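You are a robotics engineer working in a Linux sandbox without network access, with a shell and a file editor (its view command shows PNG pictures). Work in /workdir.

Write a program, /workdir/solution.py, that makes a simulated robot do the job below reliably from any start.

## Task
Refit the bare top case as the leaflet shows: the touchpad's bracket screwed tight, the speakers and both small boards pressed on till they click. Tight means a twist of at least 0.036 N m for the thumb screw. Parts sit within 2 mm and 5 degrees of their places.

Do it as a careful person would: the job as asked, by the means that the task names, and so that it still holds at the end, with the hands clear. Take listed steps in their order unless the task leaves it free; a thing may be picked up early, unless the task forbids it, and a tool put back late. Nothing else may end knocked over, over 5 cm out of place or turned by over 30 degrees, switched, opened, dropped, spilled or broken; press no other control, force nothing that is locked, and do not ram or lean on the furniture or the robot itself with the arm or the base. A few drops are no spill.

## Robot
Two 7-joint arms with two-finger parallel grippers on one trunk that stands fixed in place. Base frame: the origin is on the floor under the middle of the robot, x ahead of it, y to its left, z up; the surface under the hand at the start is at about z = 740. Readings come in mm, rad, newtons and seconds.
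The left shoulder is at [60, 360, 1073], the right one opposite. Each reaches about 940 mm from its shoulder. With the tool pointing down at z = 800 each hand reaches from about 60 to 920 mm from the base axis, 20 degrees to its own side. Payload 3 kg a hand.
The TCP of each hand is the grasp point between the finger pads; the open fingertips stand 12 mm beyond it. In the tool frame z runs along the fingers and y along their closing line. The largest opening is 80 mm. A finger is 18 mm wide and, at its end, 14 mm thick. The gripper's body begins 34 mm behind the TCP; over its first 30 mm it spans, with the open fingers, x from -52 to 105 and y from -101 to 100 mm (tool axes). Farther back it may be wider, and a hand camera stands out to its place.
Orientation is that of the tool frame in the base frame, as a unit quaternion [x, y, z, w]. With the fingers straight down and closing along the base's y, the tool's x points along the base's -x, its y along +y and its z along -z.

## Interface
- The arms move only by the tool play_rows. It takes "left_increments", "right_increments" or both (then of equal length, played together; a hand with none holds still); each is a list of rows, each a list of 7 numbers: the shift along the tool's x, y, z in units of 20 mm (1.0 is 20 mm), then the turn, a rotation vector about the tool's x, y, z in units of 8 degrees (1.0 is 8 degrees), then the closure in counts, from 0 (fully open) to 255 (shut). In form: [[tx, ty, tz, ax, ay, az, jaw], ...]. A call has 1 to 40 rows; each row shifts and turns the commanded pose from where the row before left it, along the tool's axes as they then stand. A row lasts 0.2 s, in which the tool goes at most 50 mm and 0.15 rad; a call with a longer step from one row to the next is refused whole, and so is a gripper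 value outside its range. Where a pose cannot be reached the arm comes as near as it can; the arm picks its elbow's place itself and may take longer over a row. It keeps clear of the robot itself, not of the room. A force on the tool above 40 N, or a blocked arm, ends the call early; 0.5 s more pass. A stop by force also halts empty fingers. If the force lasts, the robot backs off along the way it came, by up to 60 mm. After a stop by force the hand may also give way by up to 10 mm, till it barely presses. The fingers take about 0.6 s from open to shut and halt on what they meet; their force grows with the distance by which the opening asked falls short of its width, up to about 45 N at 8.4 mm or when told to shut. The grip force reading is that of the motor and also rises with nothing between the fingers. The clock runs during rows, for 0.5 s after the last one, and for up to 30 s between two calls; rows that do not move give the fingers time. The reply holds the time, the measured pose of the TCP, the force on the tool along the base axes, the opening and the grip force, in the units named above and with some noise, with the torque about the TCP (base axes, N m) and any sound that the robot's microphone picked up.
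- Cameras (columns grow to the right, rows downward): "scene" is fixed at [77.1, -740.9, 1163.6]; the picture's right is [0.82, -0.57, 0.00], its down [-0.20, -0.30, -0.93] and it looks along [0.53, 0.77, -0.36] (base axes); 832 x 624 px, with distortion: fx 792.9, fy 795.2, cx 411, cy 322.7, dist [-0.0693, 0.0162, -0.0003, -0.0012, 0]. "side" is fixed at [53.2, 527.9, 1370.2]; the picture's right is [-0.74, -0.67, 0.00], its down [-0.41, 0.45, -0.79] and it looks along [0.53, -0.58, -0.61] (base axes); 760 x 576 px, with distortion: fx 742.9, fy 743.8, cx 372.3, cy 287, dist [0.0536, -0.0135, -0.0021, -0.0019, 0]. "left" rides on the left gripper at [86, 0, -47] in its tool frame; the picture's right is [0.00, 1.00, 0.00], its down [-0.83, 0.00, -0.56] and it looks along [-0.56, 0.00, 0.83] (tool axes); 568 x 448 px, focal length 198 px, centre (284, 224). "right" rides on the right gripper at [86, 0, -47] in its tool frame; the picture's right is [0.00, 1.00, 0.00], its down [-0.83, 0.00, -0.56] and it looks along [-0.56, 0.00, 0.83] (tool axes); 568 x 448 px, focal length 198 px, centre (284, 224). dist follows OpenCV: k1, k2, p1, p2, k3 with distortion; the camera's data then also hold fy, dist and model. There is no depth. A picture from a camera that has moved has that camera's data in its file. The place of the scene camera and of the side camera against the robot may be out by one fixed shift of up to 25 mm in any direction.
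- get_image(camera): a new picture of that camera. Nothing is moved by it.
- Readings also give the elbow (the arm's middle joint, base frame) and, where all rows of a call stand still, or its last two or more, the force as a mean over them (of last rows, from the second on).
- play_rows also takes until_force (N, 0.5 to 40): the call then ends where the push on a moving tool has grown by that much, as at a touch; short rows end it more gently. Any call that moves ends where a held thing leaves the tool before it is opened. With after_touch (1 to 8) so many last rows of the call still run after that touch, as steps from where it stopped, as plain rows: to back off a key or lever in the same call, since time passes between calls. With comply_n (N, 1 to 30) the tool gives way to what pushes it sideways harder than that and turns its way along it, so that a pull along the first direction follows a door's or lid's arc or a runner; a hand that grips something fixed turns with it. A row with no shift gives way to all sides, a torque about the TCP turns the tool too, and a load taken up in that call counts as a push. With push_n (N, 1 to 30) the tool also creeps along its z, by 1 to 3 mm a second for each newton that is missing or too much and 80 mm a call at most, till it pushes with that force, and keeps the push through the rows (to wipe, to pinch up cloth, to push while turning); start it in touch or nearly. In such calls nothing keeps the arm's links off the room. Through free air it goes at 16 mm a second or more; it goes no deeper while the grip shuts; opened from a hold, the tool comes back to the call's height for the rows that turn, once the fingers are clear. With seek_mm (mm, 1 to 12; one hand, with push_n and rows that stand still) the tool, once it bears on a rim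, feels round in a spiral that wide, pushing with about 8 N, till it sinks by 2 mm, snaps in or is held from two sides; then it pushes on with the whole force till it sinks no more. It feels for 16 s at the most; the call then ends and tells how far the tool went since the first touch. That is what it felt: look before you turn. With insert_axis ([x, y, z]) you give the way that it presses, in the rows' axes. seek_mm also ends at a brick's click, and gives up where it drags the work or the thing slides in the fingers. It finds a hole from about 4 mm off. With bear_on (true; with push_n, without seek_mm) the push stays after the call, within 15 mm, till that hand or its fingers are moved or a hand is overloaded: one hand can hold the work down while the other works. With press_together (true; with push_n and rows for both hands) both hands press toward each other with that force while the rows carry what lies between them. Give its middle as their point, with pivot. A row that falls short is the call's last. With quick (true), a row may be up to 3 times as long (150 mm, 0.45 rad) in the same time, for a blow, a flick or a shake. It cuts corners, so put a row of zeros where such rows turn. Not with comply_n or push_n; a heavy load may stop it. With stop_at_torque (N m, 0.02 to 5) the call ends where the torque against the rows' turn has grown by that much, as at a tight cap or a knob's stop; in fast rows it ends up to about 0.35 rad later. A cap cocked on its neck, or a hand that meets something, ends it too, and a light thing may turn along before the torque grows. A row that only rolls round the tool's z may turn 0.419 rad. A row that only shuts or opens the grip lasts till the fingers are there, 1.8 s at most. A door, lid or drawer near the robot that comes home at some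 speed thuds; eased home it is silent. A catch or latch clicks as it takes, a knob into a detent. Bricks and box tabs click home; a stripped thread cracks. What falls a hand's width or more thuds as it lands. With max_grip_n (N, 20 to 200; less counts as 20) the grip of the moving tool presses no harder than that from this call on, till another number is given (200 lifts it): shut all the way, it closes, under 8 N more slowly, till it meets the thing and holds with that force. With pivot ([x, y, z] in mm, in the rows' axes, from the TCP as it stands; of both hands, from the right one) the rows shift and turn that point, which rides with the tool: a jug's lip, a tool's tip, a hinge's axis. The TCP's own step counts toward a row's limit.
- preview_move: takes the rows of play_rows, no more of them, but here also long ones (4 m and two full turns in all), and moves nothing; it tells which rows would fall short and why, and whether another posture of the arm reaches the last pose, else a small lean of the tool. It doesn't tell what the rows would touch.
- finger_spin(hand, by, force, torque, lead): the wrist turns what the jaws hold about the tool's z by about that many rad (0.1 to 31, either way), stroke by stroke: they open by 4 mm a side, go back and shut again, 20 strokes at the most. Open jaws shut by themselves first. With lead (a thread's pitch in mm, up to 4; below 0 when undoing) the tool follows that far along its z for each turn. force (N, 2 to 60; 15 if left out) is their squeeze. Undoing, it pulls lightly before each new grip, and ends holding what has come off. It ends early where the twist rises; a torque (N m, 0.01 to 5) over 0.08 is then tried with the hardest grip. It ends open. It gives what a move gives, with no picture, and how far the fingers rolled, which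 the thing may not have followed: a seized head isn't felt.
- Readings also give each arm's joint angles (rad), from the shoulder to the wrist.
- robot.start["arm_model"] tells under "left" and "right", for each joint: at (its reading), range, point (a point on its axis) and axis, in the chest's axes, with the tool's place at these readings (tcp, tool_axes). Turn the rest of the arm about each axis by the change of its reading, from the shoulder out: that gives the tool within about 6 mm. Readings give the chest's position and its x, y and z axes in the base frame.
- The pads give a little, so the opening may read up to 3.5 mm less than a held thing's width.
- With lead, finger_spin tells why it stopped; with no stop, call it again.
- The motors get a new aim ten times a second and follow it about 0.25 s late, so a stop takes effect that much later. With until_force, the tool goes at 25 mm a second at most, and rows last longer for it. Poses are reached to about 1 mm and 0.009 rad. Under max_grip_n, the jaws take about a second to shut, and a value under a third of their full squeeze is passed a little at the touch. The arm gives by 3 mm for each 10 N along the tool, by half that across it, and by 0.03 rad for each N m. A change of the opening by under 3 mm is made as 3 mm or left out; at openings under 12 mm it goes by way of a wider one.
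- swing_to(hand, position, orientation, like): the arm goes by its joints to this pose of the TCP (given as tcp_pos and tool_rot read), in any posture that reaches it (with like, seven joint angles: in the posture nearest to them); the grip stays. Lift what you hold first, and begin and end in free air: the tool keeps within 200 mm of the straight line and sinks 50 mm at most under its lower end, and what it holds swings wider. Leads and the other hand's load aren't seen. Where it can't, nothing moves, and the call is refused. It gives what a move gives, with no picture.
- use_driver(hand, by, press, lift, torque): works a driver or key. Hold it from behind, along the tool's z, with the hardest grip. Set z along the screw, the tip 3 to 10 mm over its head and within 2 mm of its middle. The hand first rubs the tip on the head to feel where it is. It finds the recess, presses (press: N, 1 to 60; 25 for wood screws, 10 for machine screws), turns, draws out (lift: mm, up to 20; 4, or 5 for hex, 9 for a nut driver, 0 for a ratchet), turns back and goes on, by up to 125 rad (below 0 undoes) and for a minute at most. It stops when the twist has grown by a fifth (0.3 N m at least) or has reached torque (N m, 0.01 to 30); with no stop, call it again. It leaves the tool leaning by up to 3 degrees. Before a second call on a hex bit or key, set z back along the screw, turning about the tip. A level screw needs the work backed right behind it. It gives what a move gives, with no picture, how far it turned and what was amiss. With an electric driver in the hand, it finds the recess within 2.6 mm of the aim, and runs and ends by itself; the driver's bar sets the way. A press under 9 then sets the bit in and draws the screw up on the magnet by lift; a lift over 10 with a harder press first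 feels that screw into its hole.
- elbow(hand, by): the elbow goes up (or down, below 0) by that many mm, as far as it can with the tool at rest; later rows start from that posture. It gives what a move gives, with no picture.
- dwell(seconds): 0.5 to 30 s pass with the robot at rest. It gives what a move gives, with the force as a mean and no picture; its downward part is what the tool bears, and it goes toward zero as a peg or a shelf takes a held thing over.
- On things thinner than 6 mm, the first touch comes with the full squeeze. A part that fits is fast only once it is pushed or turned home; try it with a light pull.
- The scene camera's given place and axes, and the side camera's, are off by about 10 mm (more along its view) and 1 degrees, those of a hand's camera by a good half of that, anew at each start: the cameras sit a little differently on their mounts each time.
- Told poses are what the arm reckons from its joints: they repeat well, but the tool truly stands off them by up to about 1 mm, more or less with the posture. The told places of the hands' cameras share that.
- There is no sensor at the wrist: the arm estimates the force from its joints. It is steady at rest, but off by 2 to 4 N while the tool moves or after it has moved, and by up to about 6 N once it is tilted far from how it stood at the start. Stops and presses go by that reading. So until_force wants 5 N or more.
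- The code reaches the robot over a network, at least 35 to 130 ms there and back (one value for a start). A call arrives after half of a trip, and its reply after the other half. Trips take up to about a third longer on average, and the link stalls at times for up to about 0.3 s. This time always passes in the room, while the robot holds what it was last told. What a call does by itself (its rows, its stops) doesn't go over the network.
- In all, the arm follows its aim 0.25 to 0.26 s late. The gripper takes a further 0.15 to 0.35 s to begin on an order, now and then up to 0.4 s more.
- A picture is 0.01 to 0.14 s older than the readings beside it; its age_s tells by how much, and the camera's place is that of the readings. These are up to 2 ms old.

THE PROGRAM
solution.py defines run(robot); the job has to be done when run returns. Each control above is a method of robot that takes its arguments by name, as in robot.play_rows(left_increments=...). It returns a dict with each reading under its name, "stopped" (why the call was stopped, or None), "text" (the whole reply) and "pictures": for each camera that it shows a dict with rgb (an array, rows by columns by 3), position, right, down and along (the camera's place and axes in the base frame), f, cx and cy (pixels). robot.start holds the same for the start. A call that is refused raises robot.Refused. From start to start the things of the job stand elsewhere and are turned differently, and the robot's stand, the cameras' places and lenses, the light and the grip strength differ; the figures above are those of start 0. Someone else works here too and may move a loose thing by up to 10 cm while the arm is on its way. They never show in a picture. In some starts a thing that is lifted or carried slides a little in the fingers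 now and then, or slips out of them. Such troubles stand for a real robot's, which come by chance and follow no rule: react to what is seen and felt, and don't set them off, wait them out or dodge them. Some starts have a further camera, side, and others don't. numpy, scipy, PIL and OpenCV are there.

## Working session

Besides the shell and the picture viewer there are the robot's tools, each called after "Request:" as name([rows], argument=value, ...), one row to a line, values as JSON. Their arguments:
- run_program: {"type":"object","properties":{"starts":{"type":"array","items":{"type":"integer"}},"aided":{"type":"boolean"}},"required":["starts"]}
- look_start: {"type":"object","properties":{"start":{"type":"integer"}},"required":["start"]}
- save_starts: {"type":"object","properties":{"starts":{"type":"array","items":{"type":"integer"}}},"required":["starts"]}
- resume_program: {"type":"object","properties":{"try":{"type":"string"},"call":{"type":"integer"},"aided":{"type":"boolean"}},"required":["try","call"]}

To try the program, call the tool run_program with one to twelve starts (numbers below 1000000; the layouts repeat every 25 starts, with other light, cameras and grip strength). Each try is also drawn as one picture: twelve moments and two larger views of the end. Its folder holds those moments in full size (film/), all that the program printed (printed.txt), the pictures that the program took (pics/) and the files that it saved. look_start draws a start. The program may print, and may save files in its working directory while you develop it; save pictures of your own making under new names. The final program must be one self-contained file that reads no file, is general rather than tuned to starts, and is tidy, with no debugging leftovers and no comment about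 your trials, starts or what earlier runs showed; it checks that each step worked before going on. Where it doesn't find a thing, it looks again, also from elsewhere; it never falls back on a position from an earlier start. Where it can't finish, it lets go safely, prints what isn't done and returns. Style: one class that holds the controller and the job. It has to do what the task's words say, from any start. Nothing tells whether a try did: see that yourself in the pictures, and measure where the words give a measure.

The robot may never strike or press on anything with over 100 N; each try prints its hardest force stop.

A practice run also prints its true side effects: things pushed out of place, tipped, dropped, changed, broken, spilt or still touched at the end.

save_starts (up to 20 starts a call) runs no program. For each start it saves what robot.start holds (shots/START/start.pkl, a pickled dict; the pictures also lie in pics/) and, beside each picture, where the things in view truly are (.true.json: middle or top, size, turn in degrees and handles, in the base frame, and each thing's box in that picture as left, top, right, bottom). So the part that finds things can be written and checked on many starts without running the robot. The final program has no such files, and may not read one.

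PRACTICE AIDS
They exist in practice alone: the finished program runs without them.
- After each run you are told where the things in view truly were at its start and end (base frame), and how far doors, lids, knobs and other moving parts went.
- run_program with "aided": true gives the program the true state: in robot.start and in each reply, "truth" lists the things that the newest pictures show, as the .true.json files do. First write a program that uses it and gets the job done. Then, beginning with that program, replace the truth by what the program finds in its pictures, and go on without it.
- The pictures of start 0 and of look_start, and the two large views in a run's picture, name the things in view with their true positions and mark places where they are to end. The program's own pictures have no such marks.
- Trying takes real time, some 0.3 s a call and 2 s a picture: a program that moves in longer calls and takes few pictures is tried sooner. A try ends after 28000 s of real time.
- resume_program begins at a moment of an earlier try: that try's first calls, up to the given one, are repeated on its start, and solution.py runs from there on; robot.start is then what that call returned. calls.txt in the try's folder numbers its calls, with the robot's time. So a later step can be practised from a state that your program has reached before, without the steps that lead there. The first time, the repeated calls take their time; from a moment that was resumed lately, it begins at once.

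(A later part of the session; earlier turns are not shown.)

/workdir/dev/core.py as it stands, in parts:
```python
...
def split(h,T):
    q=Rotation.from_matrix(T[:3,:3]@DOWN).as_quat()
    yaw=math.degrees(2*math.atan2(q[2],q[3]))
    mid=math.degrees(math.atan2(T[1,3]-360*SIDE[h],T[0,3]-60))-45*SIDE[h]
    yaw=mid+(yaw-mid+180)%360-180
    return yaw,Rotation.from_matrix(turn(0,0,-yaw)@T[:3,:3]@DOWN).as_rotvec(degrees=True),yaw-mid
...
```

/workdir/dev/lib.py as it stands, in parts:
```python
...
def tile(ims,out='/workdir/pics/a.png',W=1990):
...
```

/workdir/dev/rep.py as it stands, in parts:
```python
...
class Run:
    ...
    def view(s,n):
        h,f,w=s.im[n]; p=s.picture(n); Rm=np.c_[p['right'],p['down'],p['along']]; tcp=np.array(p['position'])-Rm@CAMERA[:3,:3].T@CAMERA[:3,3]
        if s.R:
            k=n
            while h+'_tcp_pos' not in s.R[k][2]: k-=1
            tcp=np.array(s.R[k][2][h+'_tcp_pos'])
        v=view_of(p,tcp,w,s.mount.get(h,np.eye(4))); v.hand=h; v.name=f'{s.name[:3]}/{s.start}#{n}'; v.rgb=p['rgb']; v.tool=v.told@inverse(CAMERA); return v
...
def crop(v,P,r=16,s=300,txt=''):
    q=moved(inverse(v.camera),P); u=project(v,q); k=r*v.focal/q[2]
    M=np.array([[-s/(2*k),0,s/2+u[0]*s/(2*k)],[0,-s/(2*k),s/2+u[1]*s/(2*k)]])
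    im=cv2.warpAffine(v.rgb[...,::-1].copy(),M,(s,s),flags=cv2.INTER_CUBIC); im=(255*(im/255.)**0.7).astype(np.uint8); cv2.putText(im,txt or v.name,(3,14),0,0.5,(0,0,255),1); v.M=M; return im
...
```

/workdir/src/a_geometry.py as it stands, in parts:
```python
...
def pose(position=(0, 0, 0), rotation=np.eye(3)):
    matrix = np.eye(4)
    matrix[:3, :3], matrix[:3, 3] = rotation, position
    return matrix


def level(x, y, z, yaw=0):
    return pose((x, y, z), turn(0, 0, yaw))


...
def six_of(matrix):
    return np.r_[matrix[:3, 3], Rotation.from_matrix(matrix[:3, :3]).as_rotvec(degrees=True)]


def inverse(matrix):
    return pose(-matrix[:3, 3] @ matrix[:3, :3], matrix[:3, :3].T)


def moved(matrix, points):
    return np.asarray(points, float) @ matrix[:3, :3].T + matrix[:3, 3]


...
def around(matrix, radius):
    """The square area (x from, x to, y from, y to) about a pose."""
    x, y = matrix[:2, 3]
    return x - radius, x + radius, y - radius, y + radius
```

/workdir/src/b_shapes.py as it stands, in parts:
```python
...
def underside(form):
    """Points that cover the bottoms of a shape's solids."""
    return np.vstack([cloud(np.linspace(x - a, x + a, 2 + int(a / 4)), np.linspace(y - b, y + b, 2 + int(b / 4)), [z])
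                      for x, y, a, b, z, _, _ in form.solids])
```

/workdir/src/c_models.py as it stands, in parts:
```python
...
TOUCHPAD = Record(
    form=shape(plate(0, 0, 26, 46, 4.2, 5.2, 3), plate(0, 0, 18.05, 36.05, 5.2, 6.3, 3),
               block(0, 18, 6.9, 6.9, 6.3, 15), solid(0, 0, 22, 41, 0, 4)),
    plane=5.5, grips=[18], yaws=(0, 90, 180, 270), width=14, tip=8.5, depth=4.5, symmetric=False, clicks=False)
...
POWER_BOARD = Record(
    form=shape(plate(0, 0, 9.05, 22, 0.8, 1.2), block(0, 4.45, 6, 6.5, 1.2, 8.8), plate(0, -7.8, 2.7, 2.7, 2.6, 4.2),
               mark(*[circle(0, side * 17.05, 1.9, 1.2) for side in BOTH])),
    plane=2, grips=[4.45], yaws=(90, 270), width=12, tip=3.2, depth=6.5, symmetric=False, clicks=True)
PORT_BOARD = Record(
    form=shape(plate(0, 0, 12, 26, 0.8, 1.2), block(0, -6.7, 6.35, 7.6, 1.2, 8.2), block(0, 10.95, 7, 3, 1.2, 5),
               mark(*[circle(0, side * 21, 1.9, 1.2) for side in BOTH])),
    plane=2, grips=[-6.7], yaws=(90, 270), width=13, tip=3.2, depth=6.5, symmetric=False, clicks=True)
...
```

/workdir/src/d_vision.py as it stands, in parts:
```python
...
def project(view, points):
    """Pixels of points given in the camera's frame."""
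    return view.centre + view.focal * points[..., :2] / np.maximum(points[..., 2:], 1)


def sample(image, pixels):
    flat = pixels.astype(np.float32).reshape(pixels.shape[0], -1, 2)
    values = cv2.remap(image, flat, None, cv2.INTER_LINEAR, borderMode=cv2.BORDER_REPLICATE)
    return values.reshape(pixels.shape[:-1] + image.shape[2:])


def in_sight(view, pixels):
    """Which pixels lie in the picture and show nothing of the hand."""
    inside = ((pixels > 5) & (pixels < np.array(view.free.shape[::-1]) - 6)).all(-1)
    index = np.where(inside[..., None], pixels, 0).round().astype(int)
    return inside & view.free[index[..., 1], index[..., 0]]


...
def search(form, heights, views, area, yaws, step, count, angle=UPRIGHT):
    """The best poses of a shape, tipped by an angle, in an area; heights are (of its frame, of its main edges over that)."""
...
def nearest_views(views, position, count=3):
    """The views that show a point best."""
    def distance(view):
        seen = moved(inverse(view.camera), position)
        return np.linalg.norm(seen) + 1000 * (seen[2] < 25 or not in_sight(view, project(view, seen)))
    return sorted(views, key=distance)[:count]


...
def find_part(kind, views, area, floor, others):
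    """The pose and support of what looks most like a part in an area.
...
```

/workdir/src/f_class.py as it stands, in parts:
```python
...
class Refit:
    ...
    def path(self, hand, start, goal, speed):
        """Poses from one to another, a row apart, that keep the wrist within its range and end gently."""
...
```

View /workdir/pics/a.png

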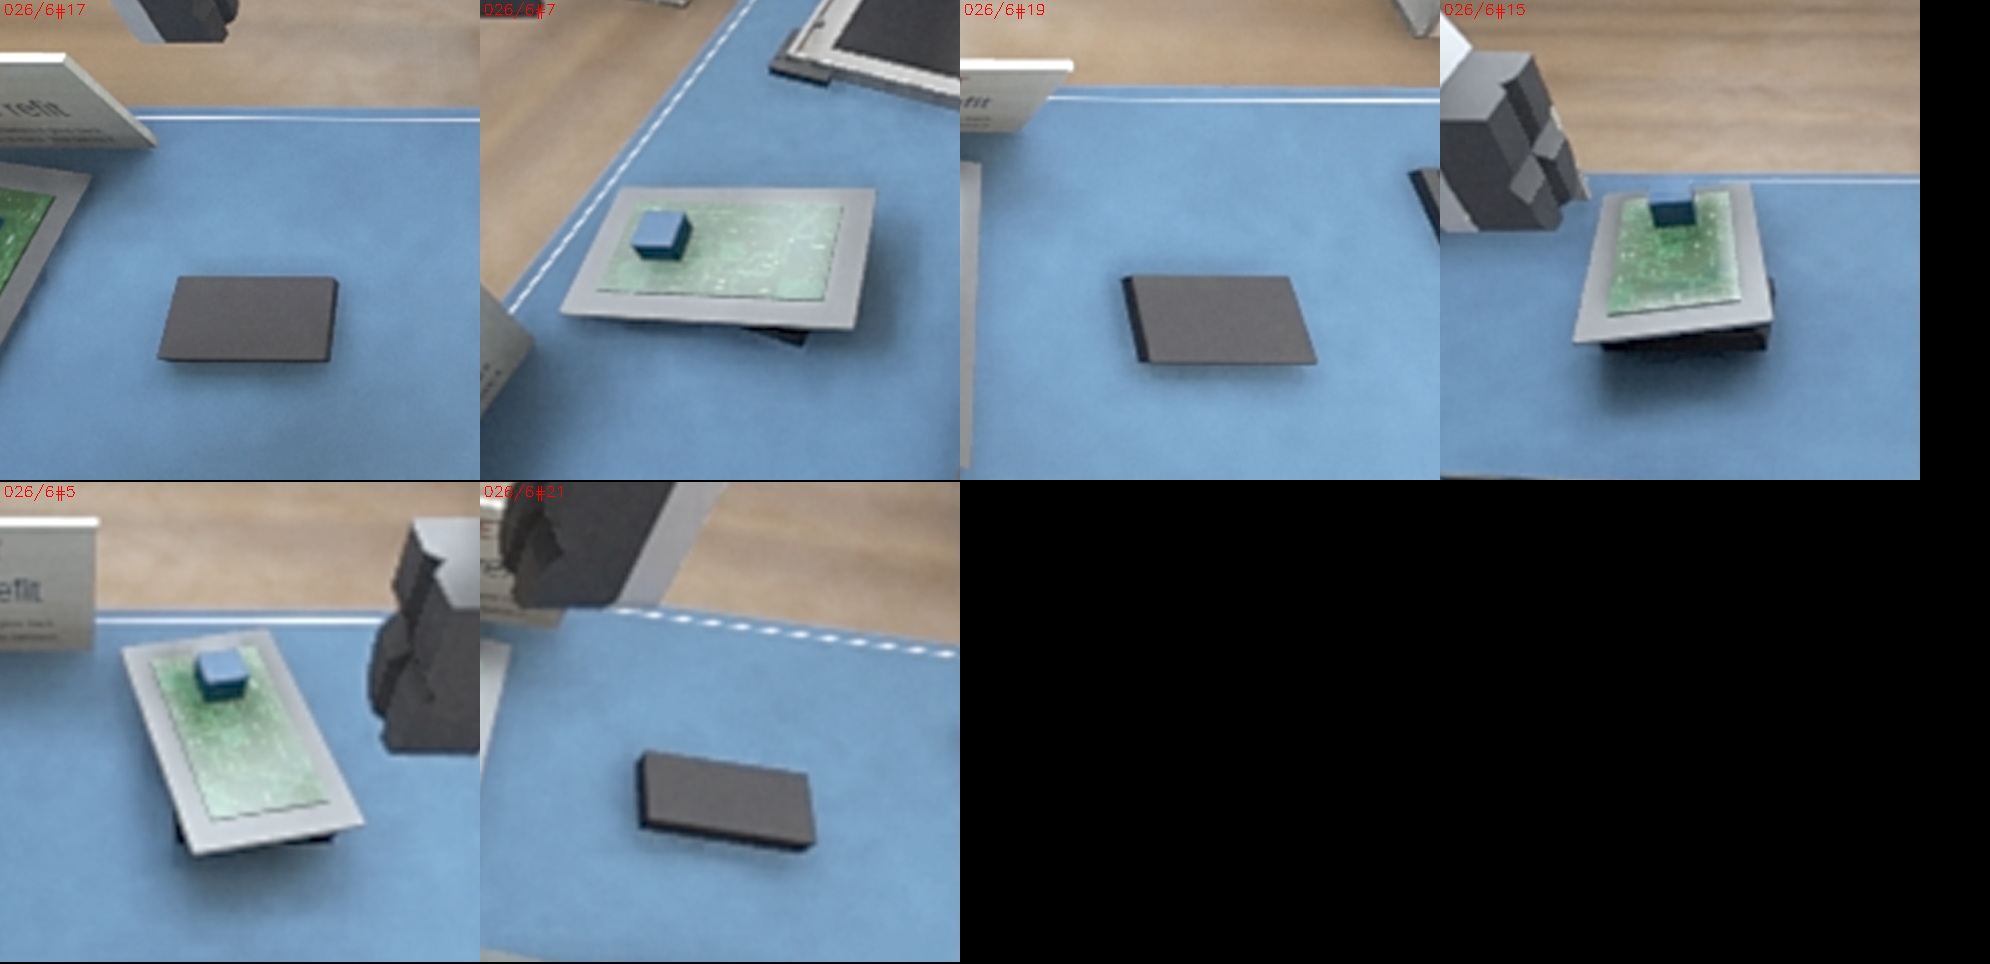

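```bash
cd /workdir/dev; for s in 16 20 17; do echo == $s; cat ../runs/026_start$s/printed.txt | uniq -c | cut -c1-150; done; grep -n -E 'DROP|find_part|fit_part|!!' ../runs/026_start16/log.txt | awk '/persist/||1' | grep -A28 -m1 'fit_part port' | cut -c1-170 | sed 's/\[ *[0-9. -]*\] 75[0-9.]*//' | head -70
```

```text
== 16
      1 left speaker: it is not where it was seen
      1 power button board: it is not where it was seen
      3 port board: it lies out of reach
      1 port board: the fingers have met something
      1 port board: the fingers have missed it
      1 port board: it is not where it was seen
      1 ok aside: spe90 spe91 spe90 spe91 spe92 spe90 spe22 pow0 por-8 por-8 por-0 por-28 bar-37 t 2066.8
== 20
      1 right speaker: it is not where it was seen
      1 right speaker: the right arm has not arrived
      1 power button board: it is not where it was seen
      5 power button board: it lies out of reach
      1 power button board: it is not in sight
      4 power button board: it lies out of reach
      1 FAILED power button board aside: spe90 spe91 bar-25 t 1203.8
== 17
      1 right speaker: it is not where it was seen
      2 right speaker: it is not in sight
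      1 right speaker: it is not where it was seen
      1 support bar: the fingers have missed it
      3 support bar: the fingers have met something
      2 support bar: it is not where it was seen
      1 FAILED right speaker aside: spe-2 spe91 spe94 pow36 por-34 bar-30 bar-31 t 1890.4
1574:1457.1     fit_part port <-10.6 -304.9 3.8 y0.0 t0.1> [. .] [10] -> [<-10.7 -304.8 4.0 y-0.1 t0.1> 0.76] 
1597:1468.4     DROP
1599:1471.0    line_up !! RuntimeError('it has slipped out of the fingers')
1600:1471.0   lower_onto !! RuntimeError('it has slipped out of the fingers')
1601:1471.0  install !! RuntimeError('it has slipped out of the fingers')
1613:1485.1     fit_part port <-26.6 -159.1 -0.1 y0.2 t0.1> [. .] [10] -> [<-24.1 -157.4 0.8 y-0.4 t0.1> 0.10] 
1614:1485.1     find_part port [. .]  [10] -> [<25.1 -37.0 -3.2 y-180.0 t0.1> 0.58] (5s)
1622:1504.5     fit_part port <24.5 -37.8 -3.3 y180.0 t0.1> [. .] [10] -> [<25.6 -37.8 -2.7 y179.9 t0.1> 0.27] 
1623:1504.5     find_part port [. .]  [10] -> [<94.1 -141.1 -3.1 y91.5 t25.4> 0.63] (6s)
1631:1520.4     fit_part port <94.7 -140.3 -3.1 y91.5 t25.5> [. .] [10] -> [<97.5 -139.5 -4.1 y92.3 t0.0> 0.34] 
1632:1520.4     find_part port [. .]  [10] -> [<215.2 -212.9 -1.3 y-1.9 t25.2> 0.73] (7s)
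1634:1520.4   examine !! RuntimeError('it lies out of reach')
1635:1520.4  install !! RuntimeError('it lies out of reach')
1640:1520.4   examine !! RuntimeError('it lies out of reach')
1641:1520.4  install !! RuntimeError('it lies out of reach')
1646:1520.4   examine !! RuntimeError('it lies out of reach')
1647:1520.4  install !! RuntimeError('it lies out of reach')
1709:1590.5    find_part port [22]  [9] -> [<-35.3 -111.8 5.1 y-0.8 t10.8> 0.72] (5s)
1710:1590.5    find_part bar [22]  [10] -> [<-105.4 -275.1 3.5 y2.0 t4.0> 0.70] (11s)
1719:1613.7     fit_part port <-35.3 -111.8 5.1 y-0.8 t10.8> [. .] [10] -> [<-35.3 -112.1 5.2 y-0.7 t11.0> 0.75] 
1742:1624.5     come_down !! RuntimeError('the fingers have met something')
1743:1624.5    take !! RuntimeError('the fingers have met something')
1744:1624.5   set_aside !! RuntimeError('the fingers have met something')
1745:1624.5  install !! RuntimeError('the fingers have met something')
1757:1633.0     fit_part port <-35.3 -111.8 5.4 y-0.7 t11.1> [. .] [10] -> [<-35.5 -111.9 5.7 y-0.7 t11.2> 0.76] 
1780:1643.1    take !! RuntimeError('the fingers have missed it')
1781:1643.1   set_aside !! RuntimeError('the fingers have missed it')
1782:1643.1  install !! RuntimeError('the fingers have missed it')
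1794:1653.0     fit_part port <-35.3 -111.8 5.6 y-0.7 t11.1> [. .] [10] -> [<-34.1 -110.3 2.8 y-1.0 t0.1> 0.16] 
```

```bash
cd /workdir/dev; sed -n 1605,1613p ../runs/026_start16/log.txt | cut -c1-100; cat > t61.py <<'E'
from rep import *
R=Run('026_start16'); case=R.case['right']
ns=[int(re.search(r'#(\d+) image',l)[1]) for l in R.lines[1604:1613] if 'image' in l]; print(ns)
vs=[R.view(n) for n in ns]; P=moved(case,(-35,-112,5))
ims=[crop(v,P,50,480) for v in vs]
f,s=find_part(PORT_BOARD,vs,around(pose(P),20),case[2,3],[]); print(six_of(inverse(case)@f),s)
f,s=find_part(PORT_BOARD,vs,around(case@level(-26,-159,0),130),case[2,3],[]); print(six_of(inverse(case)@f),s)
R=Run('026_start20'); case=R.case['right']
for i,l in enumerate(R.lines):
    if re.search('(find|fit)_part power|DROP',l) : print(i,l[:170])
tile(ims)
E
python t61.py | cut -c1-170
```

```text
1476.8   make_room port<-26.6 -159.1 -0.1 y0.2 t0.1> <-31.1 -105.0 2.0 y0.0 t0.0>
1476.8   plan port<-26.6 -159.1 -0.1 y0.2 t0.1> [20] [[<-31.1 -105.0 2.0 y0.0 t0.0> 0]] -> plan(righ
1476.8   examine port<-26.6 -159.1 -0.1 y0.2 t0.1> right
1476.8    #760 r 16 <-18.2 -115.5 39.6 y80.0 t0.1> w 79.9 F [0.4, -2.0, -1.0] J 0.6,1.1,-0.2,1.1,0.2
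1480.7    #761 image right
1480.7    #762 r 18 <8.6 -188.9 41.0 y-40.1 t0.1> w 79.9 F [0.3, -1.6, -1.7] J 0.7,1.1,-0.6,1.1,0.6,
1485.1    #763 image right
1485.1    recognise port<-26.6 -159.1 -0.1 y0.2 t0.1>
1485.1     fit_part port <-26.6 -159.1 -0.1 y0.2 t0.1> [. .] [10] -> [<-24.1 -157.4 0.8 y-0.4 t0.1> 
[761, 763]
[ -34.61 -111.88    6.51   -3.32   -8.02   -0.62] 0.4894389778309207
[ -34.58 -112.25    5.91   -7.97   -7.48   -0.91] 0.7209212528565403
78   58.4   find_part power [22] [ 475.67  945.67 -362.1   501.9 ] 754.71 [6] -> [<-10.1 -215.1 4.0 y-0.0 t0.1> 0.78] (5s)
296  213.1     DROP
341  248.5      DROP
379  274.1     DROP
571  440.4    find_part power [22] [ 475.28  945.28 -362.05  501.95] 754.65 [10] -> [<-10.3 -214.2 4.1 y-0.2 t0.1> 0.77] (4s)
607  487.9     DROP
645  509.1     DROP
788  617.5    find_part power [22] [ 475.63  945.63 -362.36  501.64] 754.68 [10] -> [<-10.8 -214.4 4.0 y-0.3 t0.1> 0.86] (5s)
820  654.7     fit_part power <-10.3 -215.1 6.8 y-0.2 t0.1> [. .] [10] -> [<-10.8 -214.1 4.5 y-0.3 t0.1> 0.84] 
841  663.0     DROP
855  673.0     fit_part power <-13.4 -169.4 0.1 y-0.6 t0.1> [. .] [10] -> [<-12.4 -169.4 -3.0 y0.4 t0.1> 0.48] 
856  673.0     find_part power [. .] [4] 752.00 [10] -> [<-12.5 -165.5 -3.5 y-0.3 t0.1> 0.71] 
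878  683.8     DROP
892  691.8     fit_part power <-16.0 -118.1 0.1 y0.0 t0.1> [. .] [10] -> [<-17.3 -117.7 0.6 y-179.0 t0.1> 0.43] 
893  691.8     find_part power [. .] [4] 752.00 [10] -> [<-17.6 -93.8 0.5 y0.9 t0.1> 0.80] 
900  699.0     fit_part power <-17.6 -93.8 0.5 y0.9 t0.1> [. .] [10] -> [<-17.6 -93.7 0.5 y0.8 t0.1> 0.79] 
924  712.7     DROP
938  722.5     fit_part power <-22.7 -25.1 -0.0 y0.4 t0.1> [. .] [10] -> [<-24.8 -25.7 -1.3 y2.8 t0.1> 0.29] 
939  722.5     find_part power [. .] [4] 752.00 [10] -> [<63.4 99.1 9.4 y-175.4 t33.2> 0.58] (5s)
946  732.8     fit_part power <63.4 99.1 9.4 y-175.4 t33.2> [. .] [10] -> [<64.0 99.3 10.6 y5.2 t0.1> 0.11] 
947  732.8     find_part power [. .] [4] 752.00 [10] -> [<-10.4 -17.6 0.1 y-180.0 t0.1> 0.55] (6s)
1012  794.2    find_part power [22] [ 475.44  945.44 -362.28  501.72] 754.73 [10] -> [<182.4 36.8 6.5 y-179.1 t36.9> 0.74] (10s)
1022  825.8     fit_part power <182.7 36.2 9.1 y-179.1 t36.9> [. .] [10] -> [<185.7 36.4 8.7 y-174.4 t63.4> 0.61] 
1023  825.8     find_part power [. .] [4] 752.01 [10] -> [<304.6 87.8 5.6 y-29.8 t25.3> 0.73] (4s)
1113  886.7    find_part power [22] [ 475.35  945.35 -362.28  501.72] 754.67 [10] -> [<208.2 -176.2 6.8 y5.3 t0.1> 0.44] (11s)
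1178  970.1    find_part power [22] [ 475.76  945.76 -362.41  501.59] 754.65 [10] -> [<156.7 399.4 6.7 y1.5 t38.7> 0.67] (11s)
1188 1006.0     fit_part power <157.5 398.5 8.7 y1.5 t38.8> [. .] [10] -> [<159.1 402.3 15.7 y-179.2 t0.1> 0.11] 
1189 1006.0     find_part power [. .] [4] 752.15 [10] -> [<270.0 518.7 -6.3 y1.2 t33.5> 0.83] 
1250 1033.2     DROP
1287 1054.9     DROP
1387 1120.1     DROP
1434 1152.2     DROP
1479 1181.2     DROP
```

View /workdir/pics/a.png

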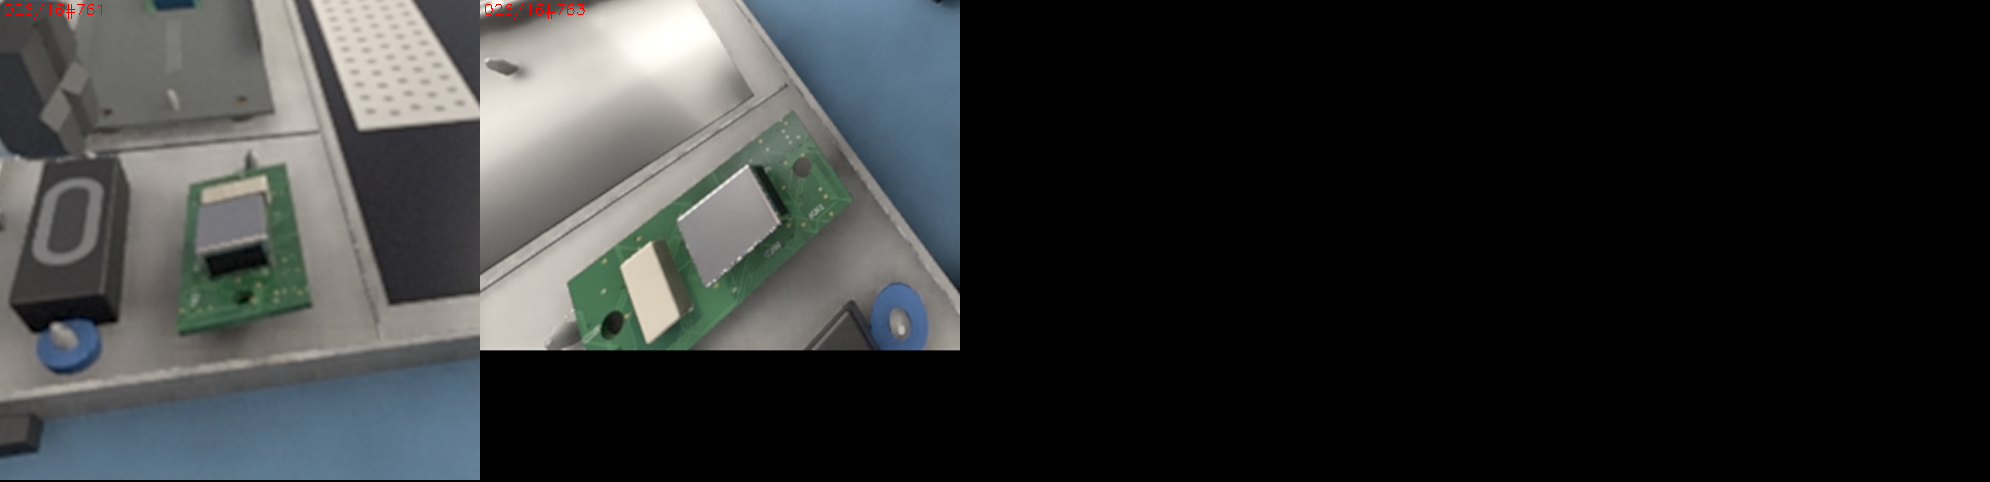

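```bash
cd /workdir/dev; cat > t62.py <<'E'
from rep import *
K=dict(touchpad=TOUCHPAD,port=PORT_BOARD,power=POWER_BOARD)
def green(v,kind,T):
    pts=moved(inverse(v.camera)@T,underside(kind.form)*(0.8,0.8,1)); u=project(v,pts); ok=in_sight(v,u)
    c=sample(v.image,u)[ok]+5
    return np.percentile(c[:,1]/c[:,::2].max(1),80) if len(c) else 0
out=[]
for run in sorted(os.listdir('/workdir/runs')):
    if run[:3] not in('021','023','024','025','026'): continue
    R=Run(run); last=[]
    for l in R.lines:
        if m:=re.search(r'#(\d+) image',l): last.append(int(m[1]))
        if m:=re.search(r'(fit|find)_part (touchpad|port|power) .*?\[(22|\. \.)\].*-> \[<(\S+) (\S+) (\S+) y(\S+) t(\S+)> ([\d.]+)\]',l):
            if float(m[9])<0.5: continue
            vs=[R.view(n) for n in last[-(22 if m[3]=='22' else 2):]] if m[3]!='22' or len(last)<26 else None
            if vs is None: continue
            T=R.case['right']@level(*map(float,m.group(4,5,6,7)))
            vs=nearest_views(vs,T[:3,3])
            g=[green(v,K[m[2]],T) for v in vs]
            out.append((max(g),m[2],m[3],run,m.group(4,5,8,9),np.round(g,2)))
out.sort(key=lambda x:x[0])
print(len(out))
for o in out[:45]: print('%.2f'%o[0],*o[1:])
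E
timeout 550 python t62.py
```

```text
582
0.88 port . . 026_start16 ('215.2', '-212.9', '25.2', '0.73') [0.88 0.  ]
0.92 power . . 026_start20 ('270.0', '518.7', '33.5', '0.83') [0.92 0.  ]
0.93 power . . 026_start20 ('185.7', '36.4', '63.4', '0.61') [0.93 0.92]
0.93 power . . 024_start259 ('-31.2', '105.1', '0.1', '0.84') [0.93 0.93]
0.94 power . . 026_start20 ('304.6', '87.8', '25.3', '0.73') [0.94 0.92]
0.94 power . . 024_start293 ('-10.3', '-214.6', '0.1', '0.68') [0.94 0.93]
0.94 power . . 024_start293 ('-10.3', '-214.6', '0.1', '0.68') [0.94 0.93]
0.94 power . . 021_start246 ('-10.5', '-214.0', '0.1', '0.81') [0.94 0.94]
0.95 power . . 021_start249 ('-10.8', '-213.4', '0.1', '0.83') [0.95 0.93]
0.95 power . . 023_start250 ('-10.4', '-214.9', '0.1', '0.80') [0.95 0.93]
0.95 power . . 025_start3 ('-30.7', '104.8', '0.1', '0.85') [0.95 0.93]
0.95 port . . 026_start16 ('7.4', '15.5', '0.1', '0.72') [0.95 0.  ]
0.95 port . . 026_start16 ('25.1', '-37.0', '0.1', '0.58') [0.95 0.  ]
0.95 power . . 021_start249 ('-30.7', '105.1', '0.1', '0.82') [0.95 0.94]
0.95 port . . 026_start16 ('1.2', '15.8', '0.1', '0.60') [0.95 0.  ]
0.95 power . . 021_start249 ('6.1', '32.8', '0.1', '0.60') [0.95 0.  ]
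0.96 power . . 025_start7 ('-11.7', '-170.5', '0.1', '0.51') [0.96 0.95]
0.96 power . . 023_start267 ('-31.0', '105.1', '0.0', '0.77') [0.96 0.95]
0.96 power 22 024_start293 ('-10.0', '-215.1', '0.1', '0.71') [0.92 0.95 0.96]
0.96 power . . 021_start236 ('-10.5', '-214.6', '0.0', '0.80') [0.93 0.96]
0.96 power . . 021_start241 ('-10.1', '-214.7', '0.0', '0.68') [0.95 0.96]
0.96 power . . 023_start259 ('-30.9', '105.3', '0.1', '0.84') [0.96 0.93]
0.96 power . . 021_start236 ('-31.1', '104.7', '0.0', '0.82') [0.95 0.96]
0.96 power . . 026_start20 ('-10.4', '-17.6', '0.1', '0.55') [0.96 0.95]
0.96 power . . 025_start3 ('-28.0', '67.3', '4.2', '0.85') [0.96 0.95]
0.96 power . . 026_start17 ('-31.2', '105.2', '0.0', '0.84') [0.96 0.96]
0.96 power . . 021_start246 ('-31.1', '105.1', '0.1', '0.83') [0.93 0.96]
0.97 power . . 023_start267 ('-9.2', '-214.4', '0.0', '0.74') [0.95 0.97]
0.97 power . . 023_start252 ('-30.8', '105.1', '0.1', '0.81') [0.97 0.96]
0.97 power . . 026_start20 ('-17.6', '-93.8', '0.1', '0.80') [0.95 0.97]
0.97 power . . 026_start17 ('-10.1', '-214.4', '0.0', '0.86') [0.97 0.97]
0.97 power . . 021_start241 ('-10.3', '-214.4', '0.0', '0.66') [0.97 0.97]
0.97 port . . 026_start16 ('94.1', '-141.1', '25.4', '0.63') [0.97 0.  ]
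0.97 power . . 026_start16 ('67.8', '-197.4', '0.1', '0.58') [0.97 0.  ]
0.97 power . . 024_start286 ('-30.7', '104.7', '0.1', '0.82') [0.97 0.95]
0.97 power . . 021_start233 ('-9.3', '-214.2', '0.0', '0.83') [0.96 0.97]
0.97 power . . 025_start3 ('-10.3', '-215.6', '0.1', '0.82') [0.96 0.97]
0.97 power . . 024_start293 ('-31.0', '105.1', '0.1', '0.79') [0.96 0.97]
0.97 power 22 021_start246 ('-10.0', '-215.0', '0.1', '0.81') [0.92 0.97 0.95]
0.97 power . . 023_start250 ('-30.9', '105.0', '0.1', '0.75') [0.97 0.95]
0.97 power . . 026_start16 ('-46.6', '-68.0', '31.4', '0.73') [0.95 0.97]
0.97 power 22 024_start294 ('-10.1', '-214.7', '0.1', '0.81') [0.96 0.96 0.97]
0.97 power . . 025_start7 ('-9.3', '-215.1', '0.1', '0.83') [0.97 0.97]
0.97 power . . 025_start7 ('-29.6', '78.6', '5.6', '0.89') [0.97 0.97]
0.97 power . . 023_start252 ('-9.1', '-214.9', '0.1', '0.73') [0.95 0.97]
```

```bash
cd /workdir/dev; cat > t63.py <<'E'
from rep import *
def before(R,i,k=2): return [R.view(n) for n in [int(m[1]) for l in R.lines[:i] if (m:=re.search(r'#(\d+) image',l))][-k:]]
R=Run('026_start20'); c=R.case['right']; ims=[]
ims+=[crop(v,moved(c,(-17.6,-93.7,3)),40,330) for v in before(R,900)]
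ims+=[crop(v,moved(c,(-10,-18,3)),40,330) for v in before(R,938)]
ims+=[crop(v,moved(c,(-10,-18,3)),40,330) for v in nearest_views(before(R,1012,22),moved(c,(-10,-18,3)),2)]
R=Run('026_start17'); c=R.case['right']
for i,l in enumerate(R.lines):
    if re.search('(find|fit)_part speaker|DROP|set_down|set_aside| take ',l) and 500<i<1100: print(i,l[:170])
tile(ims)
E
python t63.py | cut -c1-150 | sed 's/\[ *[0-9. -]*\] 75[0-9.]*//'
```

```text
  File "/workdir/dev/t63.py", line 2
    def before(R,i,k=2): return [R.view(n) for n in [int(m[1]) for l in R.lines[:i] if (m:=re.search(r'#(\d+) image',l))][-k:]]
                                                                                        ^^^^^^^^^^^^^^^^^^^^^^^^^^^^^^^
SyntaxError: assignment expression cannot be used in a comprehension iterable expression
```

View /workdir/pics/a.png

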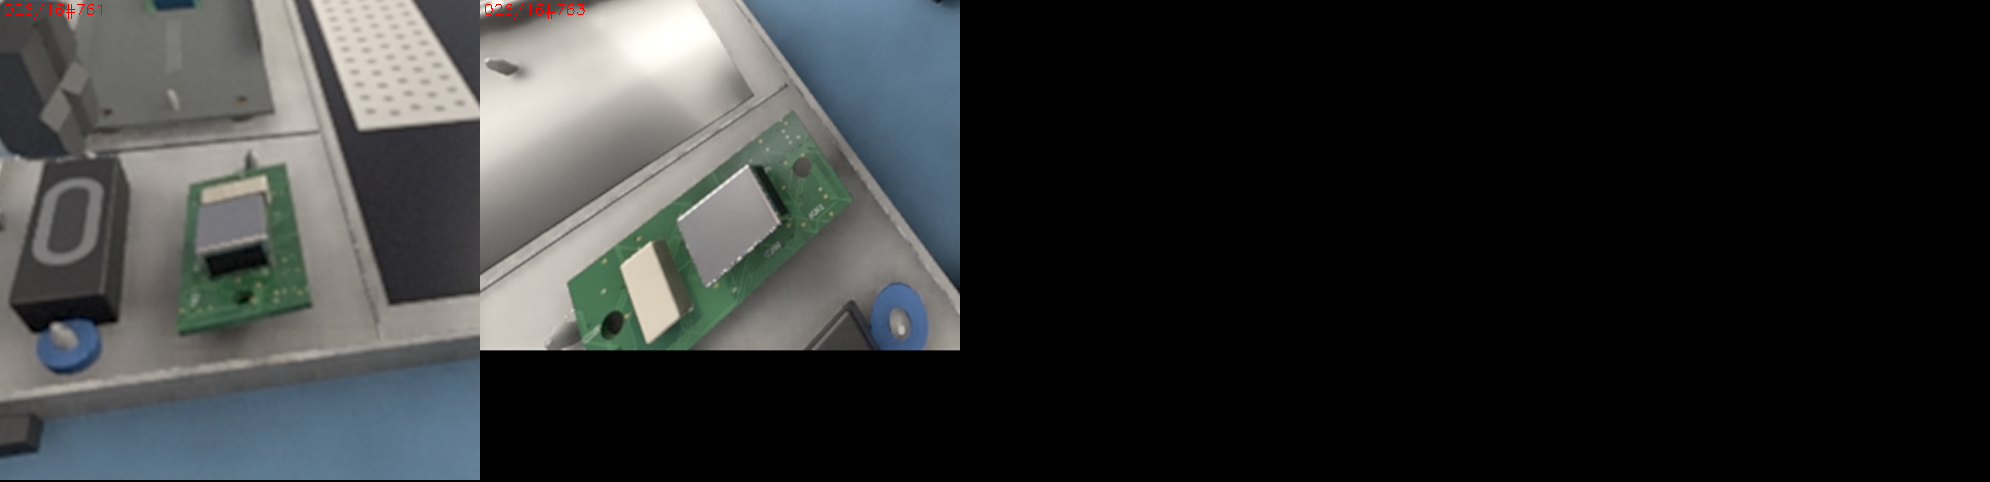

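```bash
cd /workdir/dev; cat >> rep.py <<'E'
def before(R,i,k=2): return [R.view(int(n)) for n in re.findall(r'#(\d+) image','\n'.join(R.lines[:i]))[-k:]]
E
sed -i 2d t63.py; python t63.py | cut -c1-150 | sed 's/\[ *[0-9. -]*\] 75[0-9.]*//'
```

```text
551  432.7    find_part speaker [22]  [6] -> [<-161.2 -69.8 -4.2 y-0.7 t0.1> 0.78] (4s)
552  432.7    find_part speaker [22]  [7] -> [<-173.5 -180.1 4.4 y-0.1 t93.3> 0.62] (21s)
565  473.3     fit_part speaker <-161.6 -69.6 -4.1 y-0.6 t0.0> [. .] [10] -> [<-161.4 -69.4 -4.1 y-0.5 t0.0> 0.86] 
570  473.3   take speaker<-161.4 -69.4 -4.1 y-0.5 t0.0> plan(left c1.6 w16.5 <-69.5 105.3 0.3 y0.0 t0.1>)
622  508.1     fit_part speaker <-69.2 104.6 0.5 y-0.0 t0.1> [. .] [10] -> [<-69.1 104.6 0.8 y-0.0 t0.0> 0.84] 
645  524.8    set_aside screw<-60.1 -112.8 7.3 y-0.1 t0.0>
647  524.8     take screw<-60.1 -112.8 7.3 y-0.1 t0.0> plan(left c0.8 w9.6 <-150.0 -90.0 3.2 y0.0 t0.0>)
661  536.8     set_down <-150.0 -90.0 3.2 y0.0 t0.0>
662  536.8      DROP
664  540.0     set_down !! RuntimeError('it has slipped out of the fingers')
665  540.0    set_aside !! RuntimeError('it has slipped out of the fingers')
693  560.2    set_aside screw<-83.4 -106.2 7.8 y-0.1 t0.0>
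695  560.2     take screw<-83.4 -106.2 7.8 y-0.1 t0.0> plan(left c1.3 w9.6 <-150.0 -90.0 3.2 y0.0 t0.0>)
710  571.2     set_down <-150.0 -90.0 3.2 y0.0 t0.0>
711  571.2      DROP
713  575.5     set_down !! RuntimeError('it has slipped out of the fingers')
714  575.5    set_aside !! RuntimeError('it has slipped out of the fingers')
726  581.9     fit_part speaker <-174.0 -180.0 4.6 y-0.2 t93.3> [. .] [10] -> [<-174.0 -179.9 4.7 y-0.1 t94.2> 0.74] 
731  581.9   set_aside speaker<-174.0 -179.9 4.7 y-0.1 t94.2>
736  581.9    take speaker<-174.0 -179.9 4.7 y-0.1 t94.2> plan(left c13.5 w64.4 <-175.0 -120.0 0.2 y-0.0 t35.0>)
752  595.5    set_down <-175.0 -120.0 0.2 y-0.0 t35.0>
753  595.5     DROP
755  598.8    set_down !! RuntimeError('it has slipped out of the fingers')
756  598.8   set_aside !! RuntimeError('it has slipped out of the fingers')
767  604.5     fit_part speaker <-171.7 -179.4 -0.1 y-0.1 t0.0> [. .] [10] -> [<-171.3 -179.9 -1.0 y0.0 t0.0> 0.13] 
768  604.5     find_part speaker [. .]  [10] -> [<-244.4 -145.2 18.0 y-105.3 t90.0> 0.53] (11s)
831  677.8    find_part speaker [22]  [7] -> [<102.7 341.2 11.4 y24.0 t77.1> 0.46] (22s)
832  677.8    find_part speaker [22]  [7] -> [<102.7 341.2 11.4 y24.0 t77.1> 0.46] (23s)
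898  772.5    find_part speaker [22]  [7] -> [<53.3 -122.8 4.6 y-89.5 t105.2> 0.48] (23s)
899  772.5    find_part speaker [22]  [7] -> [<53.3 -122.8 4.6 y-89.5 t105.2> 0.48] (24s)
965  867.4    find_part speaker [22]  [7] -> [<-246.0 -267.4 16.9 y0.3 t76.0> 0.51] (22s)
977  904.1     fit_part speaker <-246.0 -267.4 16.9 y0.3 t76.0> [. .] [10] -> [<-244.3 -268.0 19.0 y-5.1 t72.3> 0.06] 
978  904.1     find_part speaker [. .]  [10] -> [<-122.6 -307.3 14.9 y2.1 t62.4> 0.54] (10s)
1000  928.1   take power<-10.1 -214.4 4.5 y0.0 t0.0> plan(left c0.9 w12 <-31.8 105.3 2.5 y0.0 t0.1>)
1018  939.6     DROP
1038  949.9   set_aside power<-27.3 84.9 5.5 y-0.7 t36.3>
1042  949.9    take power<-27.3 84.9 5.5 y-0.7 t36.3> plan(left c5.3 w13 <-175.0 -120.0 -4.5 y0.0 t0.0>)
1058  963.1    set_down <-175.0 -120.0 -4.5 y0.0 t0.0>
1059  963.1     DROP
1061  967.2    set_down !! RuntimeError('it has slipped out of the fingers')
1062  967.2   set_aside !! RuntimeError('it has slipped out of the fingers')
```

View /workdir/pics/a.png

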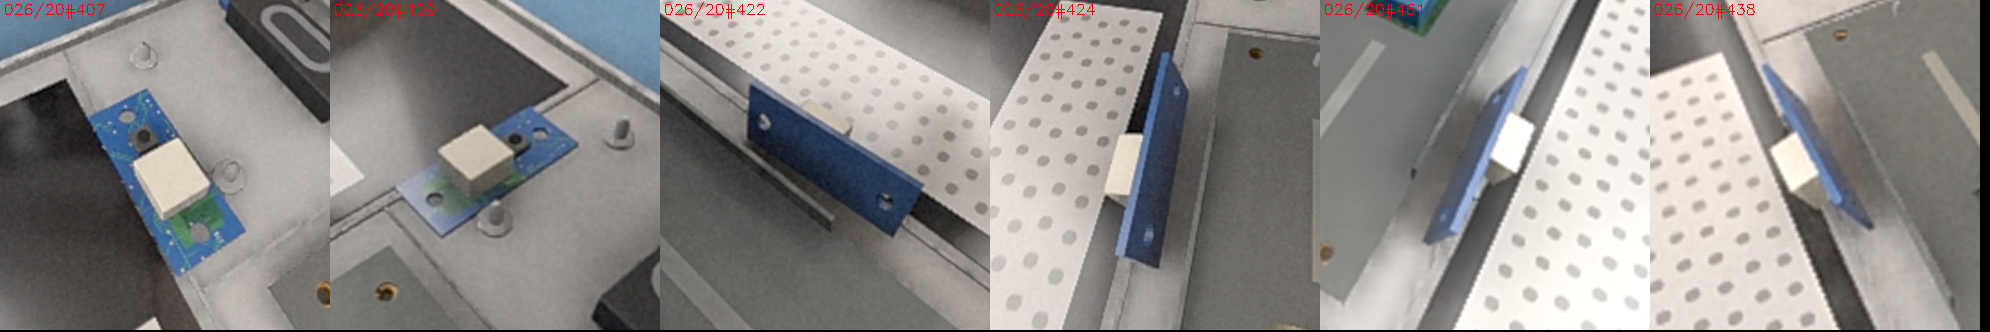

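```bash
cd /workdir/dev; cat > t64.py <<'E'
import re,os
for run in sorted(os.listdir('/workdir/runs')):
    if not '016'<=run[:3]<='024' or run[:3]=='022': continue
    f=f'/workdir/runs/{run}/log.txt'
    if not os.path.exists(f): continue
    L=open(f).read().split('\n'); last=None; rep=False
    for i,l in enumerate(L):
        if m:=re.search(r' take (\w+)(<.*?>) plan',l): last=(m[1],m[2],float(l[:6])); rep=False
        if 'slipped' in l and not rep and last and last[0]!='screw':
            rep=True
            nxt=[x for x in L[i:i+400] if re.search(r' take '+last[0],x)]
            at=[x for x in L[i-3:i] if '#' in x]
            print(run,last[0],last[1],'dt %.0f'%(float(l[:6])-last[2]),l[6:].split()[0],re.search('<.*?>',at[-1])[0] if at else '','->',re.search('<.*?>',nxt[0])[0] if nxt else None)
E
python t64.py; ls ../runs | grep -E '^0(1[6-9]|2[0134])' | wc -l
```

```text
020_start201 touchpad <44.2 -17.7 0.4 y141.3 t0.0> dt 14 line_up <-19.3 -0.7 43.6 y53.7 t0.1> -> <6.4 -13.4 0.6 y68.1 t0.0>
020_start223 touchpad <117.5 195.8 -4.0 y-173.4 t2.1> dt 17 line_up <20.1 84.0 41.2 y-103.6 t0.9> -> <56.9 104.7 3.2 y98.7 t3.2>
021_start233 touchpad <90.2 184.5 -0.2 y153.9 t5.4> dt 17 line_up <-50.2 16.8 42.8 y179.7 t0.4> -> <-45.5 3.3 -0.7 y3.4 t0.1>
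021_start235 bar <-105.4 -274.6 3.2 y2.0 t0.0> dt 11 lift <-105.2 -275.3 29.6 y-88.2 t0.2> -> <-104.5 -275.5 3.4 y1.9 t6.1>
021_start249 power <-10.8 -213.4 3.9 y-0.3 t0.1> dt 12 line_up <-18.9 -93.6 43.3 y89.8 t0.5> -> <-14.6 -148.8 2.5 y-0.4 t16.5>
023_start252 bar <-105.5 -274.9 3.8 y1.9 t2.9> dt 13 line_up <-33.6 -169.2 43.0 y90.9 t8.0> -> <-57.8 -192.0 3.1 y3.8 t6.5>
023_start259 port <-10.5 -305.0 4.3 y-0.0 t0.0> dt 13 line_up <-27.0 -158.4 42.2 y90.2 t0.2> -> None
024_start259 touchpad <53.2 158.2 1.3 y-52.6 t8.0> dt 12 line_up <-3.3 80.0 43.2 y-21.2 t3.0> -> <14.2 99.3 1.9 y-34.2 t2.2>
024_start259 power <-10.4 -214.6 4.0 y-0.1 t0.1> dt 8 lift <-10.0 -210.1 31.5 y-89.8 t0.1> -> <-10.1 -214.4 4.3 y-0.1 t0.1>
024_start259 port <-10.3 -304.1 3.9 y0.0 t0.0> dt 14 line_up <-31.7 -111.8 43.1 y90.0 t0.2> -> <-27.8 -126.5 7.0 y-0.1 t21.7>
024_start297 bracket <-44.7 250.1 3.8 y-3.0 t0.0> dt 21 set_down <-149.6 59.9 35.8 y-89.9 t0.2> -> None
75
```

```bash
cd /workdir/dev; for r in 026_start6 026_start13 026_start17 026_start22 025_start12; do echo == $r; grep -E 'DROP|recognise ->| take (bar|speaker)|no grip|!! .*(met|missed)' ../runs/$r/log.txt | awk -v r=$r '{print}' | tail -22 | sed 's/RuntimeError//; s/  */ /g' | cut -c1-90 | uniq | grep -v 'install !!\|set_aside !! ..the' | tr '\n' ';'; echo; done
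```

```text
== 026_start6
1176.7 recognise -> <-31.3 105.3 2.2 y-0.1 t0.1> ;1187.6 recognise -> <-9.4 -305.0 4.0 y-0.0 t0.2> ;1209.1 recognise -> <-9.8 -305.4 3.7 y-0.0 t0.2> ;1220.2 DROP;1229.0 recognise -> <-30.6 -104.7 2.9 y0.1 t0.2> ;1235.8 recognise -> <-30.5 -104.9 3.2 y0.0 t0.2> ;1259.5 recognise -> <-31.2 -104.9 2.2 y0.2 t0.2> ;1272.3 recognise -> <-104.6 -276.2 4.5 y1.9 t0.2> ;1272.3 take bar<-104.6 -276.2 4.5 y1.9 t0.2> plan(left c0.7 w16 <46.1 -0.7 0.6 y0.1 t0.1>);1291.7 recognise -> <-104.2 -275.7 3.5 y1.8 t0.2> ;1291.7 take bar<-104.2 -275.7 3.5 y1.8 t0.2> plan(left c0.3 w16 <46.0 -0.0 1.0 y0.0 t0.0>);1304.1 DROP;1392.3 recognise -> <237.9 -99.2 4.6 y-44.9 t21.9> ;1482.7 recognise -> <188.0 -225.2 -8.9 y6.2 t14.6> ;1482.7 set_aside !! ('no grip reaches the part');1491.4 recognise -> <177.5 -214.1 -5.4 y2.8 t19.8> ;1491.4 set_aside !! ('no grip reaches the part');1503.9 recognise -> <244.9 -206.0 5.3 y8.4 t26.9> ;1512.9 recognise -> <233.9 -100.3 6.1 y-43.1 t22.8> ;1608.8 recognise -> <34.0 -49.0 -7.1 y2.4 t28.5> ;
== 026_start13
 962.2 take bar<40.8 -4.9 4.7 y-0.0 t25.2> plan(right c7.4 w16 <-175.0 60.0 -4.5 y0.0 t0.0; 974.6 DROP;1070.2 recognise -> <-102.8 39.1 -4.1 y-0.5 t0.2> ;1070.2 set_aside !! ('no grip reaches the part');1091.6 recognise -> <-102.7 39.1 -4.4 y-0.6 t0.0> ;1091.6 set_aside !! ('no grip reaches the part');1098.8 recognise -> <-102.5 39.6 -4.4 y-0.6 t0.1> ;1098.8 set_aside !! ('no grip reaches the part');1105.9 recognise -> <-102.4 39.6 -4.5 y-0.6 t0.1> ;1105.9 set_aside !! ('no grip reaches the part');1113.0 recognise -> <-102.5 39.8 -4.7 y-0.7 t0.1> ;1113.0 set_aside !! ('no grip reaches the part');1196.5 recognise -> <-102.7 39.8 -4.1 y-0.5 t2.0> ;1196.5 set_aside !! ('no grip reaches the part');1207.6 recognise -> <25.6 140.9 -3.9 y-90.7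 t24.5> ;1218.0 recognise -> <91.7 10.7 -1.4 y-4.2 t3.5> ;
== 026_start17
1527.5 recognise -> <-83.3 -62.7 -4.4 y2.4 t35.4> ;1539.3 recognise -> <-162.6 -119.8 3.9 y0.6 t0.0> ;1549.4 recognise -> <-172.4 -120.8 -3.8 y0.5 t3.1> ;1549.4 take bar<-172.4 -120.8 -3.8 y0.5 t3.1> plan(left c3.1 w16 <45.8 0.3 1.3 y0.1 t0.1>);1558.5 come_down !! ('the fingers have met something');1558.5 take !! ('the fingers have met something');1572.9 recognise -> <-172.0 -120.3 -4.2 y0.4 t0.0> ;1572.9 take bar<-172.0 -120.3 -4.2 y0.4 t0.0> plan(left c2.7 w16 <45.9 0.0 1.0 y0.0 t0.0>);1582.9 come_down !! ('the fingers have met something');1582.9 take !! ('the fingers have met something');1592.0 recognise -> <-172.9 -119.8 -3.3 y0.5 t0.0> ;1592.0 take bar<-172.9 -119.8 -3.3 y0.5 t0.0> plan(left c2.5 w16 <45.9 0.0 1.0 y0.0 t0.0>);1604.2 DROP;1828.7 recognise -> <-27.4 -39.6 10.7 y-0.1 t5.6> ;1828.7 take bar<-27.4 -39.6 10.7 y-0.1 t5.6> plan(left c2.2 w16 <45.8 -0.4 1.1 y0.1 t0.1>);1841.3 DROP;1849.7 recognise -> <1.1 -22.2 1.4 y0.1 t0.0> ;1857.1 recognise -> <1.1 -22.2 1.3 y0.1 t0.0> ;1857.1 take bar<1.1 -22.2 1.3 y0.1 t0.0> plan(left c6.4 w16 <46.0 0.0 1.0 y0.0 t0.0>);1885.7 recognise -> <45.9 -0.3 1.8 y0.1 t0.0> ;
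== 026_start22
 818.5 DROP; 827.6 recognise -> <-27.9 34.9 9.3 y-3.6 t32.4> ; 840.8 DROP; 856.0 recognise -> <-233.8 29.7 -6.6 y-178.6 t35.2> ; 863.0 recognise -> <-173.1 30.8 -3.5 y0.2 t0.1> ; 869.8 recognise -> <-172.8 31.2 -3.7 y0.3 t0.1> ; 880.3 DROP; 889.0 recognise -> <-4.6 118.9 -3.7 y5.6 t36.7> ; 896.1 recognise -> <-118.0 58.0 -4.4 y0.0 t0.1> ; 903.2 recognise -> <-117.1 58.6 -3.5 y-0.1 t0.1> ;1013.6 recognise -> <-174.8 30.5 -3.8 y-0.2 t0.1> ;1047.5 recognise -> <-30.9 104.9 1.8 y-0.1 t0.1> ;1058.6 recognise -> <-10.2 -305.0 3.8 y-0.1 t0.1> ;1069.3 DROP;1079.0 recognise -> <-31.2 -105.4 3.3 y0.2 t0.0> ;1086.7 recognise -> <-31.2 -105.0 3.3 y0.1 t0.1> ;1110.9 recognise -> <-31.1 -105.3 2.0 y-0.0 t0.1> ;1117.2 recognise -> <-104.9 -275.3 2.7 y2.1 t0.0> ;1117.2 take bar<-104.9 -275.3 2.7 y2.1 t0.0> plan(right c5.7 w16 <45.9 0.0 1.0 y0.0 t0.0>);1130.9 DROP;1148.2 recognise -> <45.0 0.4 0.7 y-0.1 t0.2> ;1155.9 recognise -> <46.1 0.5 0.2 y-0.1 t0.1> ;
== 025_start12
 293.8 recognise -> <-69.0 104.9 0.2 y-0.0 t0.0> ; 303.8 recognise -> <-81.7 -113.0 7.7 y-0.0 t0.0> ; 315.8 DROP; 328.5 recognise -> <-108.1 -54.2 2.6 y-0.0 t0.0> ; 341.2 recognise -> <-108.2 -53.9 3.3 y-0.0 t0.0> ; 353.4 DROP; 362.8 recognise -> <-134.9 199.8 3.9 y8.0 t0.0> ; 362.8 take speaker<-134.9 199.8 3.9 y8.0 t0.0> plan(left c1.6 w16.5 <-69.0 -105.0 0.2 y0.; 401.7 recognise -> <-69.2 -105.6 -0.0 y-0.0 t0.0> ; 414.0 recognise -> <-10.4 -214.4 2.9 y-0.3 t0.1> ; 429.8 DROP; 440.1 recognise -> <-30.6 104.6 2.9 y-0.6 t0.1> ; 447.4 recognise -> <-30.5 104.7 2.7 y-0.8 t0.1> ; 470.5 recognise -> <-31.1 105.0 1.9 y-0.6 t0.1> ; 478.0 recognise -> <-9.6 -305.5 4.6 y0.0 t0.1> ; 515.6 recognise -> <-31.0 -104.3 1.8 y0.0 t0.1> ; 522.2 recognise -> <-104.8 -275.6 3.9 y2.1 t2.4> ; 522.2 take bar<-104.8 -275.6 3.9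 y2.1 t2.4> plan(right c0.7 w16 <45.9 0.0 1.0 y0.0 t0.0>); 533.0 DROP; 541.4 recognise -> <39.1 -368.6 -3.6 y-89.8 t26.3> ; 802.5 recognise -> <-80.6 -29.5 2.7 y-1.3 t25.7> ;1171.9 recognise -> <4.9 -128.3 7.5 y86.6 t12.1> ;
```

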